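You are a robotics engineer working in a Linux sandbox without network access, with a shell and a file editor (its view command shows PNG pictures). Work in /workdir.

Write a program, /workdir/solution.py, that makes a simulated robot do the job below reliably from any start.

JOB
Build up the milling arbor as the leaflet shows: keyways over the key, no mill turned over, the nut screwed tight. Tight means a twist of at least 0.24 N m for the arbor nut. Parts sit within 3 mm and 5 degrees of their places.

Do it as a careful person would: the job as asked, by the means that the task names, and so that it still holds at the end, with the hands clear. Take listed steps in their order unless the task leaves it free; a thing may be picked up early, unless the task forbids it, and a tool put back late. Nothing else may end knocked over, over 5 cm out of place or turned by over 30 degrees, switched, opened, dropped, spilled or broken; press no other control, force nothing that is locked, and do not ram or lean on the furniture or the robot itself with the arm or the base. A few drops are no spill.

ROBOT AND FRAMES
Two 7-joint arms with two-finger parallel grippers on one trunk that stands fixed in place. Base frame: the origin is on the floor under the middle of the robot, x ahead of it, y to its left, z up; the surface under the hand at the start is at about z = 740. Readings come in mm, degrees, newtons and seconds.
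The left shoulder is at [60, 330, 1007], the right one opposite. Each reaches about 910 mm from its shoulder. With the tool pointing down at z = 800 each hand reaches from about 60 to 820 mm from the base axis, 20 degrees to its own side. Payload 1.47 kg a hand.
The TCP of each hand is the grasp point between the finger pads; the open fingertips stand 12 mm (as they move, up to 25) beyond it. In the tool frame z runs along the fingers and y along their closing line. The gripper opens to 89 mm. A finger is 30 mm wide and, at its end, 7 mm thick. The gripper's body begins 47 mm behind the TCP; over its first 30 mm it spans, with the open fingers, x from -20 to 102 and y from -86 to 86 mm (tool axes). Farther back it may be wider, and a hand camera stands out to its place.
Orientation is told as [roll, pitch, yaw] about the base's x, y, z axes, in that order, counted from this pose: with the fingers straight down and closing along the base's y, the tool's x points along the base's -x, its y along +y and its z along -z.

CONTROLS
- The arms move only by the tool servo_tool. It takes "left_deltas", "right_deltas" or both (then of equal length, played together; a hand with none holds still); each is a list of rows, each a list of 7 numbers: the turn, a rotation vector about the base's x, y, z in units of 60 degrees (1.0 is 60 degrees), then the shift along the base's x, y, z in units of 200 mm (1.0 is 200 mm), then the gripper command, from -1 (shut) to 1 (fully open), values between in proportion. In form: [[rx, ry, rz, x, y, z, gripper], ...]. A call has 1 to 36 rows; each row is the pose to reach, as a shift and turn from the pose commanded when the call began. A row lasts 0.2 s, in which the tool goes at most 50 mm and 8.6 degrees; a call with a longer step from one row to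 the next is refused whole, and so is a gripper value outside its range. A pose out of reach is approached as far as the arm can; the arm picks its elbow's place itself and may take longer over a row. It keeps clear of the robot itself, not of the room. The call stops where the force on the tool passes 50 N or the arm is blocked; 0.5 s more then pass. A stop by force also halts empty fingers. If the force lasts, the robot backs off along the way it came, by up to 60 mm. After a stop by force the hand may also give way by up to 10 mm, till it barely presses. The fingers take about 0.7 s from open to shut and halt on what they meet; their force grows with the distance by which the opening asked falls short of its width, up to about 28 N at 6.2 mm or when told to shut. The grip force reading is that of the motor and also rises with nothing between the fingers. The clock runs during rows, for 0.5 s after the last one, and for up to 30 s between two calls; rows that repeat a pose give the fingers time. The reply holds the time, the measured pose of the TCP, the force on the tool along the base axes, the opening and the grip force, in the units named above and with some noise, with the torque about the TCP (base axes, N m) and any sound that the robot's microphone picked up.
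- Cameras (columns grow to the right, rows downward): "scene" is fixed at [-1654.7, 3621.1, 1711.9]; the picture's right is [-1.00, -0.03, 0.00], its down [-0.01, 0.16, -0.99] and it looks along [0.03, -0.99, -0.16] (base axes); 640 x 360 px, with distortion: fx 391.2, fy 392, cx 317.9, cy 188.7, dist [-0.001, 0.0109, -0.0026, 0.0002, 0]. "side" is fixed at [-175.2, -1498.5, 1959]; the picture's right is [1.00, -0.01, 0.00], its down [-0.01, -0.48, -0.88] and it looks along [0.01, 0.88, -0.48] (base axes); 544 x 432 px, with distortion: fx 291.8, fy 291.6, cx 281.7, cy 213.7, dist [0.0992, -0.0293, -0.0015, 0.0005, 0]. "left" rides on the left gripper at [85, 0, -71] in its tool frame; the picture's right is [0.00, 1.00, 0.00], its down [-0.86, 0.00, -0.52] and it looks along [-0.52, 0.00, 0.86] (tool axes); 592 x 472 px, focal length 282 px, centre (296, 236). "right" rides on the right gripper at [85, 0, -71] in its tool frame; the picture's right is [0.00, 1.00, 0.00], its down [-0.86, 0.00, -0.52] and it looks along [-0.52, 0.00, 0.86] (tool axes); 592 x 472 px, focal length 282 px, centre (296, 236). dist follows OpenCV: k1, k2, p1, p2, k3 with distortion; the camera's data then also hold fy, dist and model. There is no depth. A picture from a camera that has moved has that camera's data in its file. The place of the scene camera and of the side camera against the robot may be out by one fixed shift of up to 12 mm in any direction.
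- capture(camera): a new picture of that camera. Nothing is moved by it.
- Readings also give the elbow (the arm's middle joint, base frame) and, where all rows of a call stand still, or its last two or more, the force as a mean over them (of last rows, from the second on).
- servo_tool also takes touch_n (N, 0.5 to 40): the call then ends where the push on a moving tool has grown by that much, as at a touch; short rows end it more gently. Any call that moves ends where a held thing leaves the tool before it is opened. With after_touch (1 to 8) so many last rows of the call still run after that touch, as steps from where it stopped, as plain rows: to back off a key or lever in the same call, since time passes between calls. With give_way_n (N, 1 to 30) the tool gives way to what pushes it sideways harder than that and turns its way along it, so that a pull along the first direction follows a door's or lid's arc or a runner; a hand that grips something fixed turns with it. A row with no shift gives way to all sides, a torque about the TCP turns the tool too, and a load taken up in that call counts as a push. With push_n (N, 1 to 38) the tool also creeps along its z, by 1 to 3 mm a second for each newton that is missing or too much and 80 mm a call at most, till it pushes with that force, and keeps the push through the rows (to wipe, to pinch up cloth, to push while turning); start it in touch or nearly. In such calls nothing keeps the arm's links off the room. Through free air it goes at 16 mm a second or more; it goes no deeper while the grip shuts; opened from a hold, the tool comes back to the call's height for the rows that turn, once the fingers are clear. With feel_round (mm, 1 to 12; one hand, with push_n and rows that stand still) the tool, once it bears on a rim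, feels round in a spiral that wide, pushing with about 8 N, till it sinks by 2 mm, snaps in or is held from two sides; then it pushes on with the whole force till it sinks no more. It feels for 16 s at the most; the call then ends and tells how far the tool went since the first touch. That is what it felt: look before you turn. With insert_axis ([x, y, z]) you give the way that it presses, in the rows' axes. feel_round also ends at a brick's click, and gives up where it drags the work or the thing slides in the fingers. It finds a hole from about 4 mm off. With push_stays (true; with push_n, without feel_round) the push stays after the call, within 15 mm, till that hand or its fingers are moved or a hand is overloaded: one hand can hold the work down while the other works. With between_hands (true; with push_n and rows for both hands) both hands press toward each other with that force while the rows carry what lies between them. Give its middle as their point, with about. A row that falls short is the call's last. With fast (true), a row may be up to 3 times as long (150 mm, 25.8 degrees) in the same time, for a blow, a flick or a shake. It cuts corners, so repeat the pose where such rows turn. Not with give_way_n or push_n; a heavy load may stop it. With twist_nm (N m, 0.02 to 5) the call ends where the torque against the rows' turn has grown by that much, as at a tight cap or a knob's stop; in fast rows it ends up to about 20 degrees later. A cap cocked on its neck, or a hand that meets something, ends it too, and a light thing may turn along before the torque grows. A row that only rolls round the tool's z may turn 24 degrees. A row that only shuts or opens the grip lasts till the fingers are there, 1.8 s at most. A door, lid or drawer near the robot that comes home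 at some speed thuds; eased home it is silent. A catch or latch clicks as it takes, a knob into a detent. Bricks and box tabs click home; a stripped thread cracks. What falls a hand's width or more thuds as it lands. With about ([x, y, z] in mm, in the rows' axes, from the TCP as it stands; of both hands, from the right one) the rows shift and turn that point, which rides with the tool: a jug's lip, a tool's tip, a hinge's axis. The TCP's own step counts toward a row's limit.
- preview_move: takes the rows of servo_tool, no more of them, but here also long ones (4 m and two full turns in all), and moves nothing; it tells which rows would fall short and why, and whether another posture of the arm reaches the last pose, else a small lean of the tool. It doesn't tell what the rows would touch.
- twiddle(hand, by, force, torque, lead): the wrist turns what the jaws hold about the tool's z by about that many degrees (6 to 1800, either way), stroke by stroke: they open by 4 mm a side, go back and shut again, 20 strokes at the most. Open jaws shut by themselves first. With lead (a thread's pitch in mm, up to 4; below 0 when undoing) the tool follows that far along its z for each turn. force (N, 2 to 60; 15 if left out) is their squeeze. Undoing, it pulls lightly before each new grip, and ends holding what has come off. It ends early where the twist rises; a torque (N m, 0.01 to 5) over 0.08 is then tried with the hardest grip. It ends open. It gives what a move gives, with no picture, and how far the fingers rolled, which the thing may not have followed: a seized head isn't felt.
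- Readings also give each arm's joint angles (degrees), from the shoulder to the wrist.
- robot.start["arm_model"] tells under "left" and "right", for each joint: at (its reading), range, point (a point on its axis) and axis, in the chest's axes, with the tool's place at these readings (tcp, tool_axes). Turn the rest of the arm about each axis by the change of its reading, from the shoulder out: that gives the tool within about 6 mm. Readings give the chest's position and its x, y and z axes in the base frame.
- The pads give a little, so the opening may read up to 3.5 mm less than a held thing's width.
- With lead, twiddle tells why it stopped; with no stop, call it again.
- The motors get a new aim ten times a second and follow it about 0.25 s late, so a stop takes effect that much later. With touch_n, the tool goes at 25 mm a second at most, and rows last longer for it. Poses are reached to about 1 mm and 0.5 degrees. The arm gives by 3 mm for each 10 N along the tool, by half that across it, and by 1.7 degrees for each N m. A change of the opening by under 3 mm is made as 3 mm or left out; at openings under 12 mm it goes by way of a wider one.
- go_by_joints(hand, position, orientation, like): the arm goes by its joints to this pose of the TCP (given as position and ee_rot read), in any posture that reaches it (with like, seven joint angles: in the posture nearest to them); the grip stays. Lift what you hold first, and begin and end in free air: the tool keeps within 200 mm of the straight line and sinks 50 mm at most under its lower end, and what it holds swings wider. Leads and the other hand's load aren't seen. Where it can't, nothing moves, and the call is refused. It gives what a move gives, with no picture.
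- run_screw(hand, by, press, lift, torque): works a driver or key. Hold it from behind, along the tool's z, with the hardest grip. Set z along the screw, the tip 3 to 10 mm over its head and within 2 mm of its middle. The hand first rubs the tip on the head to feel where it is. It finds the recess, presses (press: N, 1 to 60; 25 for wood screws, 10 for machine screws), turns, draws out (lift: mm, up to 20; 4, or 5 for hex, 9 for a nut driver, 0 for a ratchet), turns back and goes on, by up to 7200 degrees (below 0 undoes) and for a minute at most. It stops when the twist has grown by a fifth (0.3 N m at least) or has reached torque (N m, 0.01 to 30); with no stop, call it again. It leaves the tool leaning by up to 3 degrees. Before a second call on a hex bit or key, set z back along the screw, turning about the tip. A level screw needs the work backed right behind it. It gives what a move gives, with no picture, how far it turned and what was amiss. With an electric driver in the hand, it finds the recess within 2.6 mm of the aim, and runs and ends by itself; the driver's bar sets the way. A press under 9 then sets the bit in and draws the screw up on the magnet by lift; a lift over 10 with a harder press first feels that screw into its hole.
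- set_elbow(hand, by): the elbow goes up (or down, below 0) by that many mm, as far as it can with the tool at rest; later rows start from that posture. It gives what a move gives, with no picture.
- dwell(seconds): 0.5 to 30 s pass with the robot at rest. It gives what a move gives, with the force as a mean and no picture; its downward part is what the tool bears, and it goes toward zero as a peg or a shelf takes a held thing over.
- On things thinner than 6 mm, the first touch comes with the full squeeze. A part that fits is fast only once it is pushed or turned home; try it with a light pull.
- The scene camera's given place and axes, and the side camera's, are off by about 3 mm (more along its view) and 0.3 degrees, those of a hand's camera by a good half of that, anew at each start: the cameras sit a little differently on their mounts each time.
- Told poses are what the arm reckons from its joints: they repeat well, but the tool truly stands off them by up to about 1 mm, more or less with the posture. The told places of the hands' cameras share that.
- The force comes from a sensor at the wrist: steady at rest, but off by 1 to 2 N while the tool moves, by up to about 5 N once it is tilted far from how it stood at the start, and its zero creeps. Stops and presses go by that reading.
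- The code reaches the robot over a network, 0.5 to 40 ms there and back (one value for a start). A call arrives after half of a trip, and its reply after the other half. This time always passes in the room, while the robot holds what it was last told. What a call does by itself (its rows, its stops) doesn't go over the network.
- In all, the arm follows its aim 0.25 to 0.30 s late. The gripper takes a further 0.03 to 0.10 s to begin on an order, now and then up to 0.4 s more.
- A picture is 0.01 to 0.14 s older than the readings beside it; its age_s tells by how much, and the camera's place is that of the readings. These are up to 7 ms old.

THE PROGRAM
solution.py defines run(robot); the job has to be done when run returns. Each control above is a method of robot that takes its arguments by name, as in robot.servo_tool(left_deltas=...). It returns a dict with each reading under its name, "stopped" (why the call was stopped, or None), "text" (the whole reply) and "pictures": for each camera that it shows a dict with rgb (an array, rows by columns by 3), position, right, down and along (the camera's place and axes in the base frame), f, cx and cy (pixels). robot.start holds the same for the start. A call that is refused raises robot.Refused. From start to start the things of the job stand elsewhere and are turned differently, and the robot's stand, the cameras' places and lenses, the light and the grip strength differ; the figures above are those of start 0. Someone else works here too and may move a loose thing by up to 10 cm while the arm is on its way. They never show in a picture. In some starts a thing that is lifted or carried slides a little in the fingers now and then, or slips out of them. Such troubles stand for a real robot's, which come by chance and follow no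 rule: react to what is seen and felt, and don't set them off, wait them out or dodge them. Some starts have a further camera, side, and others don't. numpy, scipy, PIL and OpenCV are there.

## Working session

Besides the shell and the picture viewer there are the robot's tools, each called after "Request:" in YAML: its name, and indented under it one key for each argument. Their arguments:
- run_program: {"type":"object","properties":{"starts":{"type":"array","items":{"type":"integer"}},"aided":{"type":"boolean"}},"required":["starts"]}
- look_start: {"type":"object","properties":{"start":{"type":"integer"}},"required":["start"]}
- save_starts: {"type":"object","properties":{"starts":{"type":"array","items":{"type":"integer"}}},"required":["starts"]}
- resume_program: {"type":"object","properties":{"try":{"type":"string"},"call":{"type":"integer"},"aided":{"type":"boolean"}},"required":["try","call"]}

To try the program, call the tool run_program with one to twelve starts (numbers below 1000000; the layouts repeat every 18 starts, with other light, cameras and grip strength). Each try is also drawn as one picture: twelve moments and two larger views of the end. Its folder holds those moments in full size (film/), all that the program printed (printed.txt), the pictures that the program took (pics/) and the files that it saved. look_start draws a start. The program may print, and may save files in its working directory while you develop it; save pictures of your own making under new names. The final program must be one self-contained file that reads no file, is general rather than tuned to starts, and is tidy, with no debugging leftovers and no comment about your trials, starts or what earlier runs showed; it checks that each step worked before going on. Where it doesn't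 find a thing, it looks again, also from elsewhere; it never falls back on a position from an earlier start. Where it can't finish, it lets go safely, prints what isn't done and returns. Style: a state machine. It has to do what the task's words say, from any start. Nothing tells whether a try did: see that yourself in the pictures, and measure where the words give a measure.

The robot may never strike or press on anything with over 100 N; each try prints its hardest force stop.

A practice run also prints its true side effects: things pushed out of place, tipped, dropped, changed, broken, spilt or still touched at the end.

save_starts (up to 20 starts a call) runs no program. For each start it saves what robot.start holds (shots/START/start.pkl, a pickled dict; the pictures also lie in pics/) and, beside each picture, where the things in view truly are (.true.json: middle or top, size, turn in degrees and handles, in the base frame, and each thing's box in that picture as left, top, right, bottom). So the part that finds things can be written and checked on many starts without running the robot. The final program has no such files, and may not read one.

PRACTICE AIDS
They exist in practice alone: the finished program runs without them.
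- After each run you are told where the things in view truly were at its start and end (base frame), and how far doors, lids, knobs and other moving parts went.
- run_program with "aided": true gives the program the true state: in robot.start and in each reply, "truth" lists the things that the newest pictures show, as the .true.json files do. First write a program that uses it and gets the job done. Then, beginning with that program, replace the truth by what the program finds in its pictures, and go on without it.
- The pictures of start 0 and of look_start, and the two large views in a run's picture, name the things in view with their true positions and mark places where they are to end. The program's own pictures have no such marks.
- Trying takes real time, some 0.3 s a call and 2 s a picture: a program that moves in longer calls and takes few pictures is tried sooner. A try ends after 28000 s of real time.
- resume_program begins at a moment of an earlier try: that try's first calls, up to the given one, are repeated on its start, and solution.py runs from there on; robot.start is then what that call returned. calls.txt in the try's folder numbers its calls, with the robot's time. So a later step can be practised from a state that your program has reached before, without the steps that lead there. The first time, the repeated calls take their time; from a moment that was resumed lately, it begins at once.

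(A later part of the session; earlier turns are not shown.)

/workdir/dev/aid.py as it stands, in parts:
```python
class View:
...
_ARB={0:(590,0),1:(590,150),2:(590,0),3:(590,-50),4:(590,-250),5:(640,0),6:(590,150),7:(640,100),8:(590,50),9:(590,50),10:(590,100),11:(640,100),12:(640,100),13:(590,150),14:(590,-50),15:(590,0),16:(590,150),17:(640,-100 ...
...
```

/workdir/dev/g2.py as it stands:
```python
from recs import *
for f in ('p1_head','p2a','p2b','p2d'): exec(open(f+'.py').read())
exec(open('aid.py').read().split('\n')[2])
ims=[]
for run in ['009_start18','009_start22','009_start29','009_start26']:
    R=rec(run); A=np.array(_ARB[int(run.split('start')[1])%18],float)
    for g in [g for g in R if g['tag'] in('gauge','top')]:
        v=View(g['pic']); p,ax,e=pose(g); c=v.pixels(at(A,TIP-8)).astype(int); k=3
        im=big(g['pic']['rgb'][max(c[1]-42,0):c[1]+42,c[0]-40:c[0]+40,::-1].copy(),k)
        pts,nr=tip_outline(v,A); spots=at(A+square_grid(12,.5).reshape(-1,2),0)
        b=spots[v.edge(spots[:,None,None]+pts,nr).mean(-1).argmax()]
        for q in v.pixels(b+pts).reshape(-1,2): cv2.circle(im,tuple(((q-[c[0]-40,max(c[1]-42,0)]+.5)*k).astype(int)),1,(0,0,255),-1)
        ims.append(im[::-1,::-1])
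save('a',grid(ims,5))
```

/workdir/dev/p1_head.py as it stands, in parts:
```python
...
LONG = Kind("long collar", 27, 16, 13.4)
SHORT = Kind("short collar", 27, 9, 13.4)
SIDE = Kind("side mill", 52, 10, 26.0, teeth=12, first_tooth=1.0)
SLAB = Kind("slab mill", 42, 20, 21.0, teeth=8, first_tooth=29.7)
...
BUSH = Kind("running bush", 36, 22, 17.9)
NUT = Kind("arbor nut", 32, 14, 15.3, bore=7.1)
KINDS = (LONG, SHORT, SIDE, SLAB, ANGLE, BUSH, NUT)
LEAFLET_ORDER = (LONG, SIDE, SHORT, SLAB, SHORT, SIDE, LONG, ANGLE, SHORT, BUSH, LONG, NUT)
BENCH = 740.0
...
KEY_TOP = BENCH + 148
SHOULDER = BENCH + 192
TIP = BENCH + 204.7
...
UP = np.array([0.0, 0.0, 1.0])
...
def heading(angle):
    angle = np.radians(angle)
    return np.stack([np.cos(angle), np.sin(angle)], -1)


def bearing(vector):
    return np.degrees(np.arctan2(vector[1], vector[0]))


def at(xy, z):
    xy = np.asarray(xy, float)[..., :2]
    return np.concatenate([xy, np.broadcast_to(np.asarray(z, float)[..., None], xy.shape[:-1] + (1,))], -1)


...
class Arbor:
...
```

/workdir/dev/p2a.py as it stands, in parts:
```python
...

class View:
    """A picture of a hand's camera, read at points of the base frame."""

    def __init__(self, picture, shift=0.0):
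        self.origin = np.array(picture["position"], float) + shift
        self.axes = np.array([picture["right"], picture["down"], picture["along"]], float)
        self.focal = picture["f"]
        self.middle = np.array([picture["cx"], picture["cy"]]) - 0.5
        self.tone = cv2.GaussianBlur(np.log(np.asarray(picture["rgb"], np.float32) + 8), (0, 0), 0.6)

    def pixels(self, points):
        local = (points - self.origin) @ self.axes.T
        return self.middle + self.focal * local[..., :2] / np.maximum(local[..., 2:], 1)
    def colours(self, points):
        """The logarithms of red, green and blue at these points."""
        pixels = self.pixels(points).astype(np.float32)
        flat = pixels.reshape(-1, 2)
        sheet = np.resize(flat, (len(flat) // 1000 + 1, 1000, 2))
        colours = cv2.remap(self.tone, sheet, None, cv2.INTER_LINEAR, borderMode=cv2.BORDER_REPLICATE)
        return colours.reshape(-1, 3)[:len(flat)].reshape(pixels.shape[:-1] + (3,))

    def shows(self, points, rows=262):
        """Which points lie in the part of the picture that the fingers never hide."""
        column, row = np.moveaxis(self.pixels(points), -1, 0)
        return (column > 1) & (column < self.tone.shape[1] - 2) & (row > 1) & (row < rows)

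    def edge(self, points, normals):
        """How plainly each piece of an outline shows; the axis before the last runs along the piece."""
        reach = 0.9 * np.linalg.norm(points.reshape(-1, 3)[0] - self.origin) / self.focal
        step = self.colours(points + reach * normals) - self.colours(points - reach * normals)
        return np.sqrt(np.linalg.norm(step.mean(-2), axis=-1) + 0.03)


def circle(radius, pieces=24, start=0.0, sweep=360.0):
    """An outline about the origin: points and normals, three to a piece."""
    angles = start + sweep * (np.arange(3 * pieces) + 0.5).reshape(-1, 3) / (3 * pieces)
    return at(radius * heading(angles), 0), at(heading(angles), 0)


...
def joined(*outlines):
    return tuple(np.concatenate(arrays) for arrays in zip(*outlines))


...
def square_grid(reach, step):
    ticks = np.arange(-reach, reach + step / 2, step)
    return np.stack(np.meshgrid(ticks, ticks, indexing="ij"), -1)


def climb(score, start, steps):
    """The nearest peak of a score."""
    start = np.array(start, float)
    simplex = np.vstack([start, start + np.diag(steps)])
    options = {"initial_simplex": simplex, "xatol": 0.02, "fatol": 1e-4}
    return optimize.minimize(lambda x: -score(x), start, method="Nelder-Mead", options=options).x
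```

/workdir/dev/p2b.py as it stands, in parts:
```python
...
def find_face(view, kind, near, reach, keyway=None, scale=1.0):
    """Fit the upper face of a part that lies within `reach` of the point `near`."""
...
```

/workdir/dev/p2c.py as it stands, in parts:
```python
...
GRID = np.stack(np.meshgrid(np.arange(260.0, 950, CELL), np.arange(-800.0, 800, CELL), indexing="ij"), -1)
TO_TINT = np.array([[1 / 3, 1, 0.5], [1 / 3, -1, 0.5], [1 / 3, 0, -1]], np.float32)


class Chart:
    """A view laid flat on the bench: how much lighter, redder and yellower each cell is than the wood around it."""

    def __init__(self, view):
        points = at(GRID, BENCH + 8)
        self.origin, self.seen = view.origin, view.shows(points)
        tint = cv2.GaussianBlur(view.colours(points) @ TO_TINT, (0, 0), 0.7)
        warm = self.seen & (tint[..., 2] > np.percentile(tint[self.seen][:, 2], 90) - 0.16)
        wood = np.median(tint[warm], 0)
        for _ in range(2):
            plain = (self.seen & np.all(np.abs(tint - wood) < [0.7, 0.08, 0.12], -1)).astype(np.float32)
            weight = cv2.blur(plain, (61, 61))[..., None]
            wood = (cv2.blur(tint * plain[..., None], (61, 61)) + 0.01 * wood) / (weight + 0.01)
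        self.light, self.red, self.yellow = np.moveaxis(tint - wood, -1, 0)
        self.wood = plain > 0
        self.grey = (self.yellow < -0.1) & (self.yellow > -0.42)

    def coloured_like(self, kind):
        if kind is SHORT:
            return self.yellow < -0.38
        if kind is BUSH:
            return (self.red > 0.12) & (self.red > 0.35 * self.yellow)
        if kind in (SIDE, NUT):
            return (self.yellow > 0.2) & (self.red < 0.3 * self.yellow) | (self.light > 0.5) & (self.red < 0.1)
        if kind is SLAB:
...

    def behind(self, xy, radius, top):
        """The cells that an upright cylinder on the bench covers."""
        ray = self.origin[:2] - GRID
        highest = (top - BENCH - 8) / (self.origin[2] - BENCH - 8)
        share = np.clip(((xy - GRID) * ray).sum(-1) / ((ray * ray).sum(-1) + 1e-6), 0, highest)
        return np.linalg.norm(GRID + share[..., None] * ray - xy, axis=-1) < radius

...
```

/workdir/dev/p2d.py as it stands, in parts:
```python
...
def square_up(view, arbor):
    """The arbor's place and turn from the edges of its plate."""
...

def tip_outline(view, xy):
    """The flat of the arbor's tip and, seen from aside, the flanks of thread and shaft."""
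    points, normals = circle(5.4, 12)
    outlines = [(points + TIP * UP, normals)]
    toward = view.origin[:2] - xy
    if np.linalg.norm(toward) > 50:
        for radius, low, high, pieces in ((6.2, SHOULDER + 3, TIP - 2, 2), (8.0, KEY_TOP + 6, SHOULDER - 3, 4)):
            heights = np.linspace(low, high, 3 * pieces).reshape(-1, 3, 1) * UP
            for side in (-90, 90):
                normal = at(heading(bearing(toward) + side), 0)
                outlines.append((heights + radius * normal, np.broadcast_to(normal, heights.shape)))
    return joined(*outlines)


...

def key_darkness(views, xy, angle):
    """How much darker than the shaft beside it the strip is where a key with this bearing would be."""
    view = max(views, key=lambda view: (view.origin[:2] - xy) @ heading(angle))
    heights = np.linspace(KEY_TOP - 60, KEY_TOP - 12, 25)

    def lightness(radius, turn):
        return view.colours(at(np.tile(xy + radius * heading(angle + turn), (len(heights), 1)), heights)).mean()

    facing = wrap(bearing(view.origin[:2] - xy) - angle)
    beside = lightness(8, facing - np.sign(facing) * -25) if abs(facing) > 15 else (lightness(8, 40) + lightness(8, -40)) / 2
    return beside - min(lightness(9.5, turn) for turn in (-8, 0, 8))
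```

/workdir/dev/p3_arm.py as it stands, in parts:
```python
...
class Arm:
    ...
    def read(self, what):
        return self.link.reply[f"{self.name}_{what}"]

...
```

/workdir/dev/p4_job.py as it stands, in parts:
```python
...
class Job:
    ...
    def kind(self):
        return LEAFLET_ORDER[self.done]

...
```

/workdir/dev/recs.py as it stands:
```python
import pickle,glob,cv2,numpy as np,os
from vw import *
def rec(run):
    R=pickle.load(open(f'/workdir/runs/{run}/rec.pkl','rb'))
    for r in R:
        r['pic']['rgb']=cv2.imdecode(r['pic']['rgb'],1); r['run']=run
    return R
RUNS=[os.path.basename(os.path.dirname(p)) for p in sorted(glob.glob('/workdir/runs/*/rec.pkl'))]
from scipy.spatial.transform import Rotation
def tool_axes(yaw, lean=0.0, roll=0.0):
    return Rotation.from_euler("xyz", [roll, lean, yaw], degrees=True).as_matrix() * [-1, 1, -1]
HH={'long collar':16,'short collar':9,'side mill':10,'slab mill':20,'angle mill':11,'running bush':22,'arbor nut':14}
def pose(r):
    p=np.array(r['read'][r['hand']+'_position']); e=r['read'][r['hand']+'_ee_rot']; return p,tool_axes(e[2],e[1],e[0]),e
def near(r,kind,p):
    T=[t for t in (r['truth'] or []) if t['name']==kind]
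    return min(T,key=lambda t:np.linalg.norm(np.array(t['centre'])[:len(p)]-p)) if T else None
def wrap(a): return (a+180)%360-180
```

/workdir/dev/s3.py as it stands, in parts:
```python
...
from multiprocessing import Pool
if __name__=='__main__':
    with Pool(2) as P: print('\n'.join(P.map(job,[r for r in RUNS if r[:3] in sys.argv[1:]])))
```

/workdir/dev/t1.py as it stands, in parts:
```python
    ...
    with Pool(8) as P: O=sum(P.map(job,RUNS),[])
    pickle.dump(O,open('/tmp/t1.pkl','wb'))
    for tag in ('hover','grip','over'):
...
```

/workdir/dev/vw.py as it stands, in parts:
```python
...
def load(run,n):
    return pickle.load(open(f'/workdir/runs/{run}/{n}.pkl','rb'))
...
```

View /workdir/view/a.png

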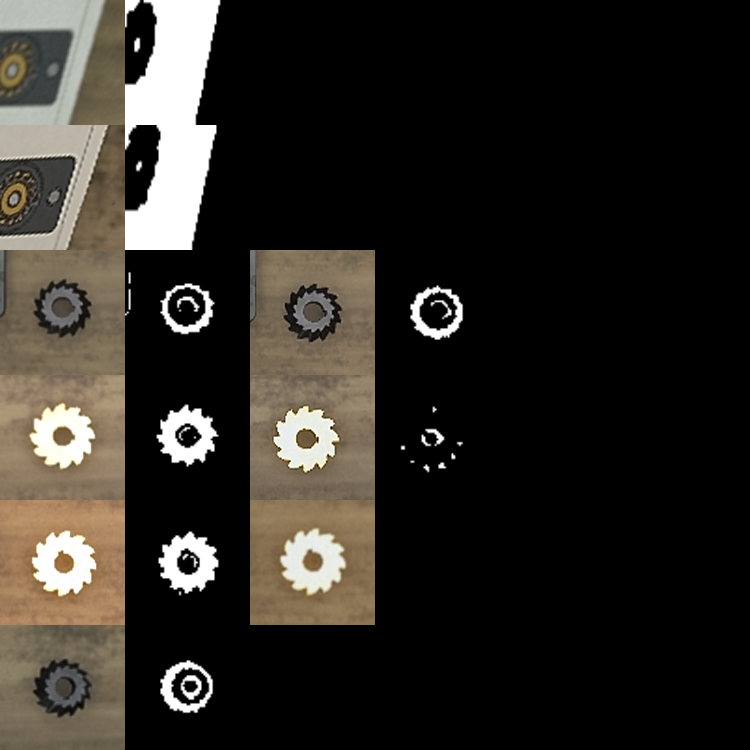

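```bash
cd /workdir/dev; tail -22 ../runs/009_start22/log.txt | cut -c1-200; grep layout ../runs/009*/log.txt | cut -c1-60
```

```text
11 capture right 3
12 16.3 go_by r  [559.8, -250.7, 1080.0] [-0.2, 0.1, -90.1] F [0.2, -0.2, 0.0] T [0.05, 0.02, 0.0] w 88.8 0.2 q [7, 5, 2, 91, 0, 82, -80] 
13 capture right 4
14 17.5 go_by r  [559.9, -59.9, 1079.8] [-0.2, 0.0, -90.0] F [0.3, 0.1, -0.4] T [0.03, 0.03, -0.01] w 88.8 0.1 q [27, 19, 0, 73, 0, 87, -61] 
15 capture right 5
16 20.0 go_by r  [380.7, -459.7, 1096.6] [-0.2, -0.1, -100.0] F [0.0, 0.0, -0.3] T [0.0, -0.01, 0.0] w 88.8 0.1 q [-20, -25, -1, 119, 0, 85, -101] 
layout 0 12 [{'name': 'leaflet', 'centre': [890.0, -179.0, 873.0], 'size': [420.0, 193.0, 265.0], 'yaw': -93.0, 'tilt': 0, 'foot_top_z': [740.0, 1005.0]}]
17 22.7 go_by r  [591.7, -1.0, 1030.0] [0.2, 0.2, -13.2] F [0.0, 0.2, -0.1] T [-0.03, -0.01, 0.01] w 88.8 0.0 q [31, 32, 0, 61, 0, 85, -135] 
18 capture right 6
19 24.9 servo r  [591.8, 1.1, 986.6] [-0.3, 0.1, -13.2] F [-0.2, -0.2, 0.0] T [0.03, -0.04, 0.0] w 88.8 0.1 q [31, 32, 0, 69, 0, 78, -134] 
20 26.0 servo r  [590.4, 0.3, 962.7] [0.2, 0.1, -13.2] F [0.1, -0.4, 0.0] T [0.06, 0.01, 0.0] w 88.8 0.1 q [31, 31, 1, 74, 0, 74, -134] 
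21 capture right 7
22 29.4 servo r  [592.0, 0.2, 963.0] [-0.2, -0.4, -103.0] F [-0.2, 0.1, -0.1] T [-0.01, -0.03, 0.0] w 88.8 0.0 q [41, 33, -14, 72, 7, 75, -49] 
23 capture right 8
24 32.9 servo r  [592.1, -0.5, 962.2] [0.1, 0.2, 166.8] F [0.1, 0.2, -0.2] T [-0.03, 0.01, -0.01] w 88.8 0.0 q [50, 34, -26, 73, 14, 75, 36] 
25 capture right 9
26 36.3 servo r  [591.4, 0.3, 963.2] [-0.1, 0.0, 76.9] F [-0.1, -0.2, 0.1] T [0.03, -0.02, 0.0] w 88.8 0.0 q [59, 38, -42, 73, 25, 77, 121] 
27 capture right 10
28 37.7 servo r  [591.0, 0.8, 962.5] [-0.1, 0.1, 89.8] F [-0.1, 0.2, 0.0] T [-0.02, -0.02, 0.0] w 88.8 0.1 q [59, 38, -41, 73, 24, 77, 108] 
29 39.2 servo r  [571.5, 74.8, 962.4] [0.3, -0.1, 90.2] F [-0.2, 0.3, 0.2] T [-0.03, -0.04, 0.0] w 88.8 0.1 q [59, 44, -38, 60, 26, 82, 116] 
30 capture right 11
cpu 0.41521299
../runs/009_start18/log.txt:layout 0 12 [{'name': 'leaflet',
../runs/009_start19/log.txt:layout 1 12 [{'name': 'leaflet',
../runs/009_start20/log.txt:layout 2 12 [{'name': 'leaflet',
../runs/009_start21/log.txt:layout 3 12 [{'name': 'leaflet',
../runs/009_start22/log.txt:layout 0 12 [{'name': 'leaflet',
../runs/009_start23/log.txt:layout 5 12 []
../runs/009_start24/log.txt:layout 6 12 [{'name': 'leaflet',
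../runs/009_start25/log.txt:layout 7 12 []
../runs/009_start26/log.txt:layout 8 12 [{'name': 'leaflet',
../runs/009_start27/log.txt:layout 9 12 [{'name': 'leaflet',
../runs/009_start28/log.txt:layout 10 12 [{'name': 'leaflet'
../runs/009_start29/log.txt:layout 11 12 []
```

```bash
cd /workdir/dev; sed -i "s/'009_start22'/'009_start23'/" g2.py; python g2.py
```

```text
(no output)
```

View /workdir/view/a.png

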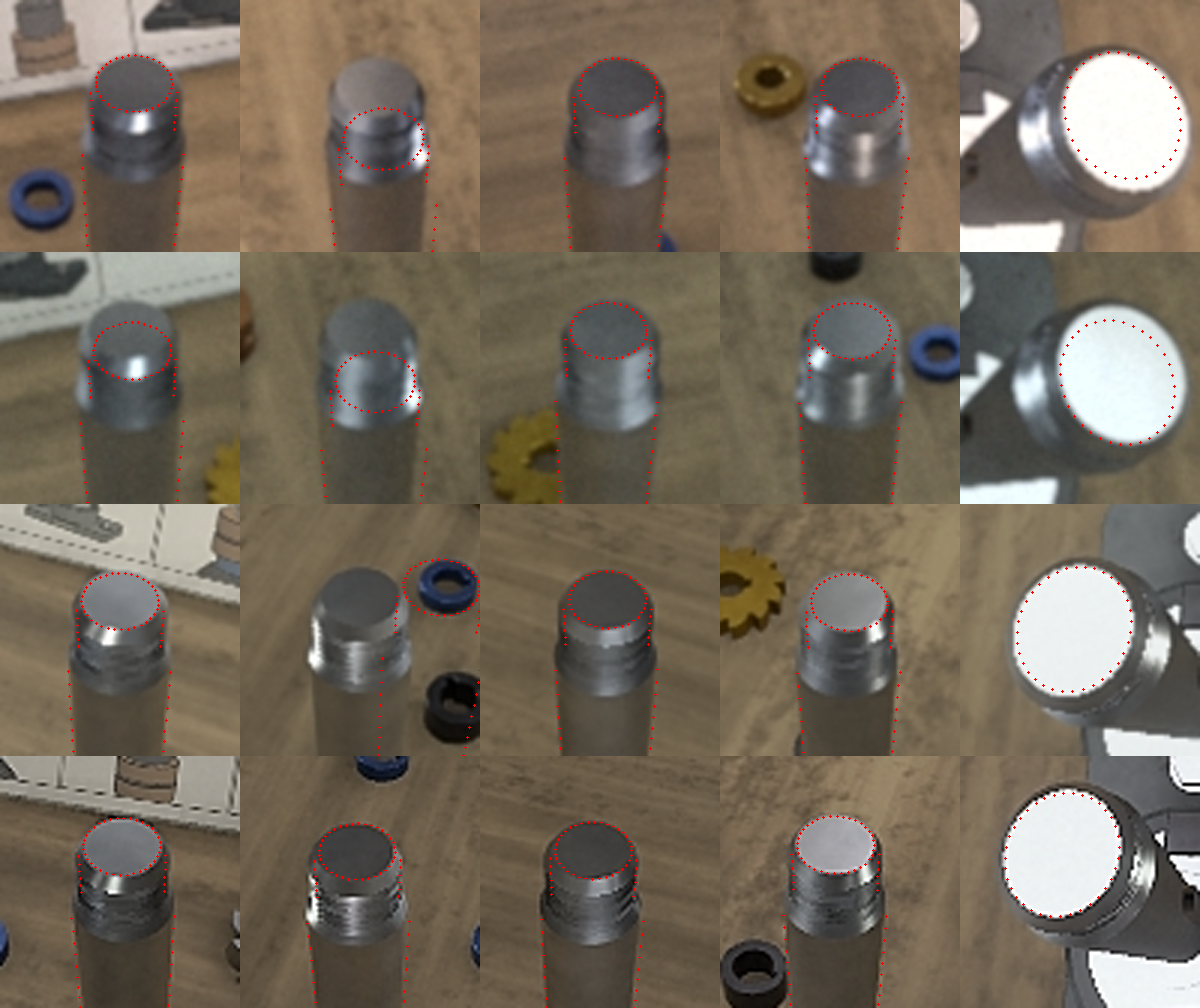

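```bash
cd /workdir/dev; python - <<'E'
s=open('p2d.py').read()
a=s.index('def tip_outline'); b=s.index('def key_darkness')
s=s[:a]+'''GEO=[5.7,6.7,8.0]
def tip_outline(view, xy):
    """The flat of the arbor's tip and, seen from aside, the flanks of thread and shaft."""
    points, normals = circle(GEO[0], 12)
    outlines = [(points + TIP * UP, normals)]
    toward = view.origin[:2] - xy
    if np.linalg.norm(toward) > 50:
        for radius, low, high, pieces in ((GEO[1], SHOULDER + 5, TIP - 1.5, 2), (GEO[2], KEY_TOP + 6, SHOULDER - 2, 4)):
            heights = np.linspace(low, high, 3 * pieces).reshape(-1, 3, 1) * UP
            for side in (-90, 90):
                normal = at(heading(bearing(toward) + side), 0)
                outlines.append((heights + radius * normal, np.broadcast_to(normal, heights.shape)))
    return joined(*outlines)


def gauge_tip(sights, near):
    """The arbor's axis, the camera's error in the tool's axes and the plainness of the fit.

    Each sight is a view with the tool's axes: four from round about the tip, then one from above it.
    """
    outlines = [tip_outline(view, near) for view, _ in sights]
    places, errors = square_grid(7, 0.5).reshape(-1, 2), square_grid(9, 0.5).reshape(-1, 2)
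    spots, total = at(near + square_grid(20, 0.5), 0), 0
    for (view, axes), (points, normals) in zip(sights[:4], outlines):
        scores = view.edge(spots[:, :, None, None] + points, normals).mean(-1)
        cells = np.rint((places[:, None] - errors @ axes[:2, :2].T + 20) / 0.5).astype(int)
        total = total + scores[cells[..., 0], cells[..., 1]]
    place, error = np.unravel_index(total.argmax(), total.shape)

    def seen(v):
        return np.mean([view.edge(at(v[:2], 0) - axes @ v[2:] + points, normals).mean()
                        for (view, axes), (points, normals) in zip(sights, outlines)])

    sight_line = (at(near, TIP) - sights[0][0].origin) @ sights[0][1]
    starts = [[*(near + places[place]), *(at(errors[error], 0) + depth * sight_line / sight_line[2])]
              for depth in np.arange(-9, 9, 0.4)]
    fit = climb(seen, max(starts, key=seen), [0.3] * 5)
    return fit[:2], fit[2:], seen(fit)


'''+s[b:]
open('p2d.py','w').write(s)
E
cat > g1.py <<'E'
from recs import *
import time,sys
for f in ('p1_head','p2a','p2b','p2d'): exec(open(f+'.py').read())
exec(open('aid.py').read().split('\n')[2])
np.set_printoptions(precision=2,suppress=True)
O=pickle.load(open('/tmp/t1.pkl','rb')); K={k.name:k for k in KINDS}; GG=[]
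for run in RUNS:
    if run=='009_start22': continue
    R=rec(run); A=np.array(_ARB[int(run.split('start')[1])%18],float)
    for i,r in enumerate(R):
        if r['tag']!='plate': continue
        t0=time.time()
        G=[g for g in R[i+1:i+6] if g['tag'] in('gauge','top')]
        S=[(View(g['pic']),pose(g)[1]) for g in G]
        xy,e,pl=gauge_tip(S,A+[2,-2])
        V=[View(g['pic'],a@e) for g,(_,a) in zip(G,S)]
        ar=square_up(View(r['pic'],pose(r)[1]@e),Arbor(xy,181.5))
        each=[]
        for v in V:
            o=tip_outline(v,xy); each.append(np.abs(climb(lambda x:v.edge(at(x,0)+o[0],o[1]).mean(),xy,[.3,.3])-xy).max())
        L=np.array([o[5:8] for o in O if o[3]=='grip' and o[0]==run and o[2]==r['hand'] and o[4]!='arbor nut'])
        print(run[4:],r['hand'][0],'plate',ar.xy-xy,round(ar.key,2),'tip',xy-A,e,'%.2f'%pl,np.array(each).round(1),'key %.2f %.2f'%(key_darkness(V[:4],xy,180),key_darkness(V[:4],xy,0)),'%.1fs'%(time.time()-t0), (L.mean(0)+[e[0]+.92*e[2],e[1],0]) if len(L) else '')
        if len(G)==5:
            def sc(x):
                GEO[:]=x[5:]
                return np.mean([v.edge(at(x[:2],0)-a@x[2:5]+o[0],o[1]).mean() for (v,a) in S for o in [tip_outline(v,xy)]])
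            GG.append(climb(sc,[*xy,*e,5.7,6.7,8],[.2]*8)[5:]); GEO[:]=[5.7,6.7,8.0]
print(np.mean(GG,0),np.std(GG,0))
E
OMP_NUM_THREADS=1 python g1.py
```

```text
start9 l plate [-0.15  0.55] 180.51 tip [-0.06 -0.28] [-3.11  0.55  0.75] 0.68 [0.1 0.4 0.1 0.3] key 0.70 -0.10 0.6s [-0.77  0.19  0.99]
start9 r plate [-0.21 -0.58] 179.91 tip [-0.11 -0.2 ] [-0.28  0.22 -2.61] 0.66 [0.  0.2 0.1 0.1] key 0.88 0.03 0.5s [0.07 0.09 0.95]
start10 l plate [-0.16  1.06] 180.07 tip [0.26 0.57] [-2.34  0.91 -0.54] 0.61 [0.3 0.1 0.1 0.1] key 0.55 -0.04 0.5s [-0.32 -0.4   0.99]
start17 r plate [ 4.18 -4.7 ] 181.82 tip [-0.86  1.31] [-7.89  1.35  0.75] 0.48 [0.1 0.1 0.6 0.2] key 0.72 0.09 0.5s [-2.84 -0.62  0.92]
start2 l plate [0.77 0.97] 180.24 tip [-0.03 -0.18] [-3.27 -0.72  1.87] 0.63 [0.2 0.1 0.1 0.1] key 0.79 -0.08 0.5s [-0.67  0.09  1.  ]
start2 r plate [-0.07 -0.55] 180.05 tip [-0.02 -0.1 ] [-0.02  1.4  -0.34] 0.55 [0.2 0.1 0.2 0.2] key 0.76 -0.01 0.5s [-0.22 -0.01  0.97]
start3 l plate [-0.39 -1.38] 180.49 tip [-0.91 -0.82] [-1.75  1.24 -1.16] 0.60 [0.1 0.  0.1 0.2] key 0.81 -0.07 0.5s [-1.22  0.07  0.96]
start3 r plate [0.15 1.09] 179.96 tip [-0.39  0.82] [-2.11 -0.42  0.61] 0.59 [0.2 0.1 0.1 0.4] key 0.64 -0.00 0.5s [-0.12 -0.61  0.98]
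start4 r plate [-0.33  0.25] 180.25 tip [-0.01  1.04] [ 0.61  0.5  -1.96] 0.61 [0.1 0.2 0.1 0.3] key 0.66 -0.11 0.5s [-0.27 -0.52  0.96]
start5 l plate [ 0.06 -0.48] 180.33 tip [-0.17  0.47] [-3.15  0.55 -0.53] 0.68 [0.2 0.2 0.1 0.1] key 0.75 -0.07 0.5s [-0.36 -0.58  0.99]
start5 r plate [ 0.45 -0.14] 180.07 tip [ 0.27 -0.39] [-1.31  0.71  1.78] 0.56 [0.  0.  0.1 0.1] key 0.15 -0.00 0.5s [-0.58  0.25  1.01]
start7 l plate [0.43 1.79] 180.15 tip [-0.05  1.08] [-0.9   0.13 -0.83] 0.60 [0.2 0.1 0.3 0.4] key 0.79 -0.10 0.5s [-0.97 -0.19  0.96]
start8 l plate [ 0.81 -0.43] 180.48 tip [0.44 0.26] [-1.49  0.3   0.38] 0.65 [0.1 0.1 0.  0.1] key 0.64 0.00 0.5s [-0.2  -0.35  1.  ]
start8 r plate [-1.12  0.87] 180.46 tip [ 0.84 -0.77] [ 0.17  0.31 -3.98] 0.53 [0.1 0.3 0.3 0.1] key 0.70 0.03 0.5s [-1.01  0.2   0.93]
start18 r plate [ 0.41 -0.19] 180.07 tip [-0.07  0.14] [-0.7   2.79  0.31] 0.62 [0.1 0.4 0.2 0.2 0.1] key 0.78 -0.03 0.5s 
start19 l plate [ 1.9  -0.72] 180.55 tip [0.07 0.1 ] [ 0.23 -0.63 -2.92] 0.69 [0.2 0.2 0.4 0.  0.1] key 0.70 -0.07 0.5s 
start20 r plate [0.29 1.2 ] 179.95 tip [0.07 0.14] [-0.66  0.89 -0.41] 0.63 [0.2 0.3 0.  0.1 0. ] key 0.87 0.01 0.5s 
start21 r plate [-1.95  0.59] 179.93 tip [-0.04 -0.43] [-1.79  0.44 -1.46] 0.66 [0.1 0.1 0.3 0.4 0.1] key 0.57 -0.03 0.5s 
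start23 r plate [-0.07 -1.07] 180.17 tip [-0.05 -0.08] [-1.07  1.8   2.85] 0.59 [0.1 0.2 0.1 0.6 0.1] key 0.73 -0.02 0.5s 
start24 l plate [-0.06  0.07] 180.31 tip [-0.11  0.15] [-1.37  1.3  -2.84] 0.65 [0.  0.3 0.1 0.2 0.2] key 0.71 -0.05 0.5s 
start25 l plate [-0.68 -1.18] 179.93 tip [0.2  1.49] [-1.41  0.29 -1.44] 0.69 [0.3 0.4 0.2 0.3 0.1] key 0.74 -0.08 0.5s 
start26 l plate [2.89 0.26] 179.72 tip [ 0.4  -0.65] [ 1.33 -0.2  -3.09] 0.83 [0.1 0.2 0.1 0.  0.1] key 0.84 -0.05 0.5s 
start27 l plate [-0.1   0.05] 179.62 tip [-0.59  0.3 ] [-0.34  1.47 -1.79] 0.73 [0.2 0.1 0.2 0.2 0.1] key 0.72 -0.03 0.5s 
start28 l plate [-1.66  1.06] 180.13 tip [-0.15  0.22] [-3.67 -1.35  0.11] 0.67 [0.2 0.1 0.1 0.3 0.1] key 0.63 -0.04 0.6s 
start29 l plate [-0.04 -1.01] 180.03 tip [-0.43  0.08] [-0.98  0.9  -0.95] 0.70 [0.1 0.1 0.2 0.1 0.1] key 0.74 -0.06 0.5s 
[5.8  6.92 7.91] [0.05 0.09 0.04]
```

```bash
cd /workdir/dev; python - <<'E'
s=open('p2d.py').read()
s=s.replace("GEO=[5.7,6.7,8.0]\n","").replace("GEO[0]","5.8").replace("GEO[1]","6.9").replace("GEO[2]","7.95")
a=s.index('    outlines = [tip_outline(view, near)'); b=s.index('def key_darkness')
s=s[:a]+'''    outlines = [tip_outline(view, near) for view, _ in sights]
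    places, errors = square_grid(7, 0.5).reshape(-1, 2), square_grid(9, 0.5).reshape(-1, 2)

    def rough(depth):
        spots, total = at(near + square_grid(20, 0.5), depth), 0
        for (view, axes), (points, normals) in zip(sights, outlines):
            scores = view.edge(spots[:, :, None, None] + points, normals).mean(-1)
            cells = np.rint((places[:, None] - errors @ axes[:2, :2].T + 20) / 0.5).astype(int)
            total = total + scores[cells[..., 0], cells[..., 1]]
        place, error = np.unravel_index(total.argmax(), total.shape)
        return [*(near + places[place]), *errors[error], depth]

    def seen(v):
        return np.mean([view.edge(at(v[:2], 0) - axes @ v[2:] + points, normals).mean()
                        for (view, axes), (points, normals) in zip(sights, outlines)])

    fit = max((climb(seen, rough(depth), [0.3] * 5) for depth in (-7.5, -4.5, -1.5, 1.5, 4.5)), key=seen)
    return fit[:2], fit[2:], seen(fit)


'''+s[b:]
s=s.replace("Each sight is a view with the tool's axes: four from round about the tip, then one from above it.","Each sight is a view with the tool's axes; they are taken from round about the tip and from above it.")
open('p2d.py','w').write(s)
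s=open('g1.py').read(); s=s[:s.index("        if len(G)==5")]; open('g1.py','w').write(s)
E
OMP_NUM_THREADS=1 python g1.py | cut -d' ' -f1,2,4- | sed 's/.*\(start[0-9]* .\).*tip/\1/' | cut -c1-130 | awk 'NR<=4||NR%4==0'
cat > t2.py <<'E'
from recs import *
import sys,time
for f in ('p1_head','p2a','p2b'): exec(open(f+'.py').read())
np.set_printoptions(precision=2,suppress=True)
K={k.name:k for k in KINDS}
def job(run):
    out=[]; R=rec(run); seen=set()
    for i,r in enumerate(R):
        if r['tag']=='over':
            k=K[r['kind']]; g=R[i-1]; F=[]
            for q in (g,r):
                p,A,e=pose(q); c=p+A@r['centre']
                f=find_face(View(q['pic']),k,c,6,keyway=F[0][2]+e[2] if F else None,scale=F[0][1] if F else .98)
                F.append(((at(f.xy,c[2])-p)@A,f.scale,f.keyway-e[2],f.plainness))
            out.append(('over',run,i,k.name,*(F[1][0]-F[0][0])[:2],(1-F[1][1]/F[0][1])*(71+r['centre'][2]),0 if k is NUT else wrap(F[1][2]-F[0][2]),F[1][3]))
        if r['tag']=='hover' and r['kind'] not in seen:
            seen.add(r['kind']); k=K[r['kind']]; p,A,e=pose(r); t=near(r,k.name,p)
            if t is None or np.linalg.norm(t['centre'][:2]-p[:2])>30: continue
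            v=View(r['pic'])
            out.append(('hover',run,i,k.name,*[find_face(v,o,at(t['centre'],740+o.height),12,scale=.98).plainness for o in KINDS],find_face(v,k,at(t['centre']+A@[45,45,0],740+k.height),12).plainness))
    return out
from multiprocessing import Pool
if __name__=='__main__':
    with Pool(2) as P: O=sum(P.map(job,[r for r in RUNS if r[:3] in ('006','008')]),[])
    for k in K:
        L=np.array([o[4:] for o in O if o[0]=='hover' and o[3]==k]); j=list(K).index(k)
        print(k[:10].ljust(10),'own min %.2f'%L[:,j].min(),'others max',L.max(0),'margin',(L[:,j:j+1]-L).min(0))
    L=np.array([o[4:] for o in O if o[0]=='over']); print('over mad',1.48*np.median(np.abs(L-np.median(L,0)),0),np.median(L,0))
    for o in O:
        if o[0]=='over' and (np.abs(o[4:6]).max()>.5 or abs(o[6])>1.8 or abs(o[7])>2.5): print(o[1:4],np.array(o[4:]))
E
OMP_NUM_THREADS=1 python t2.py
```

```text
start9 l [-0.07 -0.24] [-2.7   0.51  0.31] 0.69 [0.2 0.3 0.2 0.2] key 0.70 -0.10 2.5s [-0.76  0.14  0.99]
start9 r [-0.12 -0.2 ] [ 1.    0.21 -3.99] 0.67 [0.1 0.1 0.1 0.1] key 0.88 0.02 2.2s [0.08 0.08 0.95]
start10 l [0.28 0.6 ] [-1.91  0.89 -1.  ] 0.62 [0.3 0.1 0.1 0.1] key 0.55 -0.04 2.5s [-0.32 -0.43  0.99]
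start17 r [-0.78  0.67] [ 0.76  1.56 -6.15] 0.57 [0.3 0.1 0.1 0.2] key 0.68 0.02 2.2s [-0.54 -0.41  0.92]
start3 r [-0.38  0.8 ] [-0.7  -0.42 -0.88] 0.60 [0.2 0.1 0.2 0.3] key 0.64 -0.00 2.1s [-0.08 -0.62  0.98]
start7 l [-0.02  1.12] [ 0.46  0.1  -2.28] 0.60 [0.2 0.1 0.4 0.4] key 0.80 -0.09 2.1s [-0.94 -0.21  0.96]
start19 l [0.11 0.15] [ 0.27 -0.63 -3.07] 0.70 [0.2 0.3 0.2 0.2 0.1] key 0.69 -0.07 2.5s 
start24 l [-0.1   0.18] [-1.3   1.3  -2.97] 0.66 [0.1 0.3 0.2 0.3 0.1] key 0.71 -0.05 2.9s 
start28 l [-0.09  0.24] [-3.58 -1.37 -0.13] 0.68 [0.1 0.2 0.3 0.2 0. ] key 0.63 -0.04 2.8s 
long colla own min 0.87 others max [1.14 1.14 0.97 0.97 0.99 0.98 0.67 0.36] margin [ 0.   -0.    0.15  0.12  0.11  0.14  0.27  0.54]
short coll own min 0.74 others max [0.96 0.96 0.77 0.79 0.81 0.84 0.66 0.32] margin [-0.    0.    0.15  0.13  0.09  0.12  0.19  0.49]
side mill  own min 0.83 others max [0.91 0.91 1.12 0.92 0.91 0.91 0.65 0.28] margin [0.12 0.12 0.   0.13 0.12 0.21 0.22 0.54]
slab mill  own min 0.89 others max [0.98 0.97 1.02 1.24 1.   1.06 0.57 0.94] margin [0.1  0.1  0.07 0.   0.09 0.06 0.4  0.27]
angle mill own min 0.74 others max [0.83 0.83 0.89 0.91 0.98 0.91 0.75 0.28] margin [0.08 0.08 0.05 0.03 0.   0.04 0.08 0.49]
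running bu own min 0.90 others max [1.02 0.92 1.05 1.07 1.02 1.21 0.58 0.27] margin [0.09 0.1  0.07 0.04 0.09 0.   0.42 0.66]
arbor nut  own min 0.87 others max [0.74 0.77 0.78 0.82 0.81 0.94 1.04 0.27] margin [0.19 0.15 0.13 0.08 0.11 0.06 0.   0.62]
over mad [0.41 0.31 1.12 1.05 0.1 ] [ 0.06  0.08 -0.38  0.27  0.86]
('006_start9', 35, 'short collar') [-0.25  0.46  0.09  6.46  0.89]
('006_start9', 47, 'short collar') [3.15 0.13 0.77 0.06 0.83]
('006_start9', 83, 'long collar') [2.15 0.33 1.68 1.89 1.08]
('008_start10', 18, 'side mill') [-0.02  0.58 -1.23  0.28  0.84]
('008_start10', 45, 'side mill') [-0.58  0.48 -1.59  0.24  0.79]
('008_start17', 12, 'long collar') [ 0.75  0.09  0.35 -1.5   0.78]
('008_start17', 18, 'side mill') [-0.21  0.52  0.02 -0.45  0.69]
('008_start17', 41, 'short collar') [-0.04  0.56 -1.31  0.1   0.83]
('008_start17', 61, 'angle mill') [ 1.3  -0.23  1.22 -0.54  0.84]
('008_start2', 23, 'side mill') [-0.71  0.11 -0.51  0.37  1.05]
('008_start2', 31, 'short collar') [ 0.62 -0.34 -1.77  2.64  0.89]
('008_start2', 37, 'slab mill') [-0.79 -0.53  0.4   1.25  0.85]
('008_start2', 43, 'short collar') [ 0.67 -0.34  0.38 -1.41  0.73]
('008_start2', 49, 'side mill') [-0.96  0.51 -0.73 -0.03  0.95]
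('008_start2', 55, 'long collar') [-0.52 -0.01  0.02  0.27  0.77]
('008_start2', 70, 'short collar') [ 0.14  0.56 -2.58  2.22  0.84]
('008_start2', 76, 'running bush') [ 0.76  0.14  1.09 -2.33  0.93]
('008_start2', 82, 'long collar') [ 0.57 -0.11 -0.03  0.66  0.89]
('008_start3', 45, 'short collar') [ 3.72  0.23  1.95 -2.68  0.71]
('008_start3', 51, 'side mill') [ 0.68  0.44 -1.01 -0.45  0.73]
('008_start3', 57, 'long collar') [-0.82  0.14 -1.68 -0.1   0.75]
('008_start4', 24, 'short collar') [-0.72  0.3  -0.15 -3.92  0.8 ]
('008_start4', 36, 'short collar') [-0.3   0.57 -1.85  2.02  1.02]
('008_start4', 48, 'long collar') [ 0.75 -0.49  0.88  0.9   0.89]
('008_start4', 56, 'angle mill') [ 1.02 -0.14 -0.06 -0.64  0.91]
('008_start4', 81, 'long collar') [-1.    0.25 -1.93  1.77  1.07]
('008_start5', 12, 'long collar') [-0.52 -0.3  -1.31  1.22  1.04]
('008_start5', 24, 'short collar') [0.11 0.03 0.57 2.54 0.8 ]
('008_start5', 36, 'short collar') [-0.31  0.31 -0.99  3.42  0.86]
('008_start5', 50, 'side mill') [ 0.9  -0.12  2.41  1.07  0.83]
('008_start5', 62, 'angle mill') [ 0.44  0.59 -0.31 -0.46  0.91]
('008_start5', 71, 'short collar') [-0.12  0.25 -0.79  2.75  0.87]
('008_start8', 23, 'side mill') [-0.53 -0.12  1.11 -0.82  0.84]
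('008_start8', 44, 'short collar') [-0.51 -0.38 -0.27  0.36  0.85]
('008_start8', 52, 'side mill') [ 0.15  0.2  -2.33 -1.11  0.7 ]
('008_start8', 58, 'long collar') [ 0.3   0.17 -1.   -3.04  1.03]
('008_start8', 82, 'long collar') [ 0.18  0.31 -2.25  2.62  0.84]
('008_start8', 88, 'arbor nut') [-0.42  0.12 -2.13  0.    0.82]
```

```bash
cd /workdir/dev; cat > p2e.py <<'E'

def threaded_outline(view, kind, xy, top, key):
    """Rim, bore and keyway of a part on the arbor, turned to the key, without the pieces that the shaft hides."""
    outlines = []
    for points, normals in (turned(outline, key) for outline in (rim(kind), circle(kind.bore, 22, 18, 324), KEYWAY)):
        middles = points[:, 1, :2]
        ray = view.origin[:2] - xy - middles
        share = np.clip(-(middles * ray).sum(1) / (ray * ray).sum(1), 0, max(TIP - top, 0) / (view.origin[2] - top))
        free = np.linalg.norm(middles + share[:, None] * ray, axis=1) > 8.1
        outlines.append((points[free], normals[free]))
    return outlines


def height_on_arbor(view, kind, xy, key, seat):
    """How far above its seat a part of this kind shows best on the arbor, and how plainly."""
    sideways = heading(bearing(view.origin[:2] - xy) + 90)
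    outer, _, _ = threaded_outline(view, kind, xy, seat + kind.height, key)
    offsets = at(np.arange(-1.5, 1.6, 0.5)[:, None] * sideways + xy, 0)[:, None, None]

    def seen(lift):
        turns = np.arange(-4, 4.1, 2) if lift < 6 else np.arange(0, 360 / kind.teeth, 2) if kind.teeth else [0]
        return max(view.edge(offsets + (seat + lift + kind.height) * UP + points, normals).mean(-1).max()
                   for points, normals in (turned(outer, turn) for turn in turns))

    lifts = np.arange(-4, TIP - seat + 1, 0.75)
    scores = np.array([seen(lift) for lift in lifts])
    return lifts, scores

E
cat > c1.py <<'E'
from recs import *
import time,sys
for f in ('p1_head','p2a','p2b','p2d','p2e'): exec(open(f+'.py').read())
exec(open('aid.py').read().split('\n')[2])
np.set_printoptions(precision=2,suppress=True,linewidth=200)
def job(run):
    R=rec(run); A=np.array(_ARB[int(run.split('start')[1])%18],float); G={}; out=[]
    for i,r in enumerate(R):
        if r['tag']=='plate':
            G[r['hand']]=gauge_tip([(View(g['pic']),pose(g)[1]) for g in R[i+1:i+5]],A)
    for n,r in enumerate([r for r in R if r['tag']=='check']):
        xy,e,_=G[r['hand']]; v=View(r['pic'],pose(r)[1]@e)
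        l,s=height_on_arbor(v,LEAFLET_ORDER[n],xy,180,r['seat'])
        row=[l[s.argmax()],s[l<4].max(),s[l>7].max()]
        if n<10:
            l,s=height_on_arbor(v,LEAFLET_ORDER[n+1],xy,180,r['seat']+LEAFLET_ORDER[n].height); row+=[s[l<4].max(),s[l>7].max()]
        else: row+=[0,0]
        out.append((n,run,row))
    return out
from multiprocessing import Pool
if __name__=='__main__':
    with Pool(2) as P: O=sum(P.map(job,[r for r in RUNS if r[:3] in ('006','008')]),[])
    for n in range(11):
        L=np.array([o[2] for o in O if o[0]==n]); N=np.array([o[2] for o in O if o[0]==n-1]+[[0]*5])
        print(n,LEAFLET_ORDER[n].name[:5],'lift',L[:,0].round(0),'at seat min %.2f'%L[:,1].min(),'ratio min %.2f'%(L[:,1]/L[:,2]).min(),'| absent: seat max %.2f high max %.2f'%(N[:,3].max(),N[:,4].max()), 'ratio max %.2f'%(N[:,3]/(N[:,4]+1e-6)).max())
E
OMP_NUM_THREADS=1 python c1.py
```

```text
0 long  lift [-1.  0. -2. -0. -4. -0. -2. -0.  1.] at seat min 0.90 ratio min 1.35 | absent: seat max 0.00 high max 0.00 ratio max 0.00
1 side  lift [-0.  3. -2. -2. -1.  0. -1. -2.] at seat min 0.71 ratio min 1.42 | absent: seat max 0.51 high max 0.49 ratio max 1.09
2 short lift [-2.  1. -3. -1. -2. -0. -2. -0.] at seat min 0.78 ratio min 1.31 | absent: seat max 0.47 high max 0.50 ratio max 1.07
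3 slab  lift [-0.  3. -1.  0. -1.  0. -1.  1.] at seat min 0.76 ratio min 1.58 | absent: seat max 0.51 high max 0.52 ratio max 1.11
4 short lift [-0.  1. -2. -0. -2. -0. -1.  0.] at seat min 0.74 ratio min 1.37 | absent: seat max 0.52 high max 0.52 ratio max 1.19
5 side  lift [-0.  2. -1. -1. -1.  0. -0. -1.] at seat min 0.64 ratio min 1.57 | absent: seat max 0.44 high max 0.50 ratio max 1.00
6 long  lift [-0.  0. -1. -1. -2.  0. -1.  0.] at seat min 0.82 ratio min 1.61 | absent: seat max 0.46 high max 0.49 ratio max 1.01
7 angle lift [-0.  2.  0.  1.  1. -0. -0.] at seat min 0.56 ratio min 1.13 | absent: seat max 0.47 high max 0.56 ratio max 1.13
8 short lift [ 0.  0. -0.  0. -0. -0.] at seat min 0.74 ratio min 1.58 | absent: seat max 0.56 high max 0.50 ratio max 1.34
9 runni lift [ 0.  1. -0.  0. -0.  0.] at seat min 0.61 ratio min 1.21 | absent: seat max 0.40 high max 0.55 ratio max 1.00
10 long  lift [-0. -0. -0.  0.] at seat min 0.86 ratio min 1.69 | absent: seat max 0.39 high max 0.57 ratio max 0.90
```

```bash
cd /workdir/dev; python - <<'E'
s=open('p2c.py').read()
a=s.index('TO_TINT ='); b=s.index('    def behind')
s=s[:a]+'''

class Chart(Tint):
    """A view laid flat on the bench, its tints taken against the wood around each cell."""

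    def __init__(self, view):
        points = at(GRID, BENCH + 8)
        self.origin, self.seen = view.origin, view.shows(points)
        tint, wood = cv2.GaussianBlur(view.colours(points) @ TO_TINT, (0, 0), 0.7), view.wood
        for _ in range(2):
            self.wood = self.seen & np.all(np.abs(tint - wood) < [0.7, 0.08, 0.12], -1)
            plain = self.wood.astype(np.float32)
            weight = cv2.blur(plain, (61, 61))[..., None]
            wood = (cv2.blur(tint * plain[..., None], (61, 61)) + 0.01 * wood) / (weight + 0.01)
        super().__init__(tint - wood)

'''+s[b:]
open('p2c.py','w').write(s)
s=open('p2a.py').read()
s=s.replace('''class View:
''','''TO_TINT = np.array([[1 / 3, 1, 0.5], [1 / 3, -1, 0.5], [1 / 3, 0, -1]], np.float32)
CLEAR_ROWS = 262                # the fingers never show above this row of a picture


class Tint:
    """How much lighter, redder and yellower than the bench's wood things are, as logarithms."""

    def __init__(self, values):
        self.light, self.red, self.yellow = np.moveaxis(values, -1, 0)
        self.grey = (self.yellow < -0.1) & (self.yellow > -0.42)

    def coloured_like(self, kind):
        if kind is SHORT:
            return self.yellow < -0.38
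        if kind is BUSH:
            return (self.red > 0.12) & (self.red > 0.35 * self.yellow)
        if kind in (SIDE, NUT):
            glare = (self.light > 0.5) & (self.red < 0.1)
            return (self.yellow > 0.2) & (self.red < 0.3 * self.yellow) | glare
        if kind is SLAB:
            return self.grey & (self.light > -0.5)
        black = (self.light < -1) & (self.yellow < 0.05)
        return self.grey & (self.light < (-0.05 if kind is LONG else -0.15)) | black


class View:
''')
s=s.replace('''(0, 0), 0.6)
''','''(0, 0), 0.6)
        tints = self.tone[:CLEAR_ROWS:4, ::4].reshape(-1, 3) @ TO_TINT
        self.wood = np.median(tints[tints[:, 2] > np.percentile(tints[:, 2], 85) - 0.16], 0)
''')
s=s.replace("def shows(self, points, rows=262):","def shows(self, points):").replace("(row < rows)","(row < CLEAR_ROWS)")
s=s.replace('''    def shows(''','''    def share_like(self, kind, points):
        """The share of the points, along the last axis, that have this kind's colour."""
        return Tint(self.colours(points) @ TO_TINT - self.wood).coloured_like(kind).mean(-1)

    def shows(''')
open('p2a.py','w').write(s)
s=open('p2e.py').read()
s=s.replace('''    lifts = np.arange(-4, TIP - seat + 1, 0.75)
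    scores = np.array([seen(lift) for lift in lifts])
    return lifts, scores
''','''    lifts = np.arange(-4, TIP - seat + 1, 0.75)
    scores = np.array([seen(lift) for lift in lifts])
    col = view.share_like(kind, at(xy, seat) + lifts[:, None, None] * UP + skin(kind, bearing(view.origin[:2] - xy)))
    return lifts, scores*(0.25+col), col


def skin(kind, facing):
    """Points on the half of a part that faces this way, from the middle of its lower face."""
    ways = heading(facing + np.linspace(-110, 110, 12))
    outer = kind.face * (0.8 if kind.teeth else 0.92)
    rings = [(radius, kind.height) for radius in np.linspace(min(11, outer - 1), outer, 3)]
    rings.append((0.43 * kind.diameter, 0.3 * kind.height))
    return np.concatenate([at(radius * ways, height) for radius, height in rings])
''')
open('p2e.py','w').write(s)
s=open('c1.py').read()
s=s.replace("l,s=height","l,s,c=height").replace("row=[l[s.argmax()]","row=[c[5]*10").replace("'lift'","'col'")
open('c1.py','w').write(s)
E
OMP_NUM_THREADS=1 python c1.py; cat > t3.py <<'E'
from recs import *
for f in ('p1_head','p2a','p2b','p2e'): exec(open(f+'.py').read())
np.set_printoptions(precision=2,suppress=True)
K={k.name:k for k in KINDS}; O={}
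for run in RUNS:
    for r in rec(run):
        if r['tag']=='hover':
            k=K[r['kind']]; p,A,e=pose(r); t=near(r,k.name,p)
            if t is None or np.linalg.norm(t['centre'][:2]-p[:2])>30: continue
            v=View(r['pic']); f=find_face(v,k,at(t['centre'],740+k.height),6)
            S=at(f.xy,740)+skin(k,bearing(v.origin[:2]-f.xy))*[f.scale,f.scale,1]
            O.setdefault(k.name,[]).append([v.share_like(o,S) for o in KINDS])
for j,k in enumerate(K):
    L=np.array(O[k]); print(k,'own',np.sort(L[:,j])[:4],'max',L.max(0))
E
python t3.py
```

```text
0 long  col [10. 10. 10. 10. 10. 10. 10. 10. 10.] at seat min 1.12 ratio min 1.42 | absent: seat max 0.00 high max 0.00 ratio max 0.00
1 side  col [10. 10. 10. 10. 10. 10. 10. 10.] at seat min 0.89 ratio min 1.42 | absent: seat max 0.18 high max 0.39 ratio max 1.40
2 short col [10. 10. 10. 10. 10. 10. 10. 10.] at seat min 0.95 ratio min 1.43 | absent: seat max 0.12 high max 0.25 ratio max 1.07
3 slab  col [8. 9. 9. 9. 9. 8. 9. 9.] at seat min 0.85 ratio min 1.61 | absent: seat max 0.18 high max 0.59 ratio max 0.45
4 short col [10. 10. 10. 10. 10. 10. 10. 10.] at seat min 0.93 ratio min 1.50 | absent: seat max 0.13 high max 0.23 ratio max 1.19
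5 side  col [10. 10. 10. 10. 10. 10. 10. 10.] at seat min 0.80 ratio min 1.62 | absent: seat max 0.11 high max 0.38 ratio max 0.88
6 long  col [8. 8. 9. 7. 7. 8. 8. 8.] at seat min 0.77 ratio min 1.64 | absent: seat max 0.16 high max 0.35 ratio max 0.84
7 angle col [10.  9. 10. 10. 10. 10.  9.] at seat min 0.69 ratio min 1.27 | absent: seat max 0.34 high max 0.30 ratio max 1.72
8 short col [10. 10. 10. 10. 10. 10.] at seat min 0.93 ratio min 1.89 | absent: seat max 0.14 high max 0.15 ratio max 1.34
9 runni col [10. 10. 10. 10. 10. 10.] at seat min 0.76 ratio min 2.12 | absent: seat max 0.16 high max 0.14 ratio max 1.22
10 long  col [10. 10. 10. 10.] at seat min 1.05 ratio min 2.48 | absent: seat max 0.29 high max 0.42 ratio max 1.06
long collar own [0.94 0.96 0.96 0.96] max [1.   0.12 0.   0.75 1.   0.   0.  ]
short collar own [1. 1. 1. 1.] max [0.12 1.   0.   0.   0.12 0.   0.  ]
side mill own [0.96 0.98 0.98 0.98] max [0.   0.   1.   0.   0.   0.02 1.  ]
slab mill own [0.02 0.81 0.81 0.83] max [0.9  0.1  0.29 0.88 0.9  0.   0.29]
angle mill own [0.98 0.98 1.   1.  ] max [1.   0.04 0.   0.56 1.   0.   0.  ]
running bush own [1. 1. 1. 1.] max [0. 0. 0. 0. 0. 1. 0.]
arbor nut own [1. 1. 1. 1.] max [0. 0. 1. 0. 0. 0. 1.]
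```

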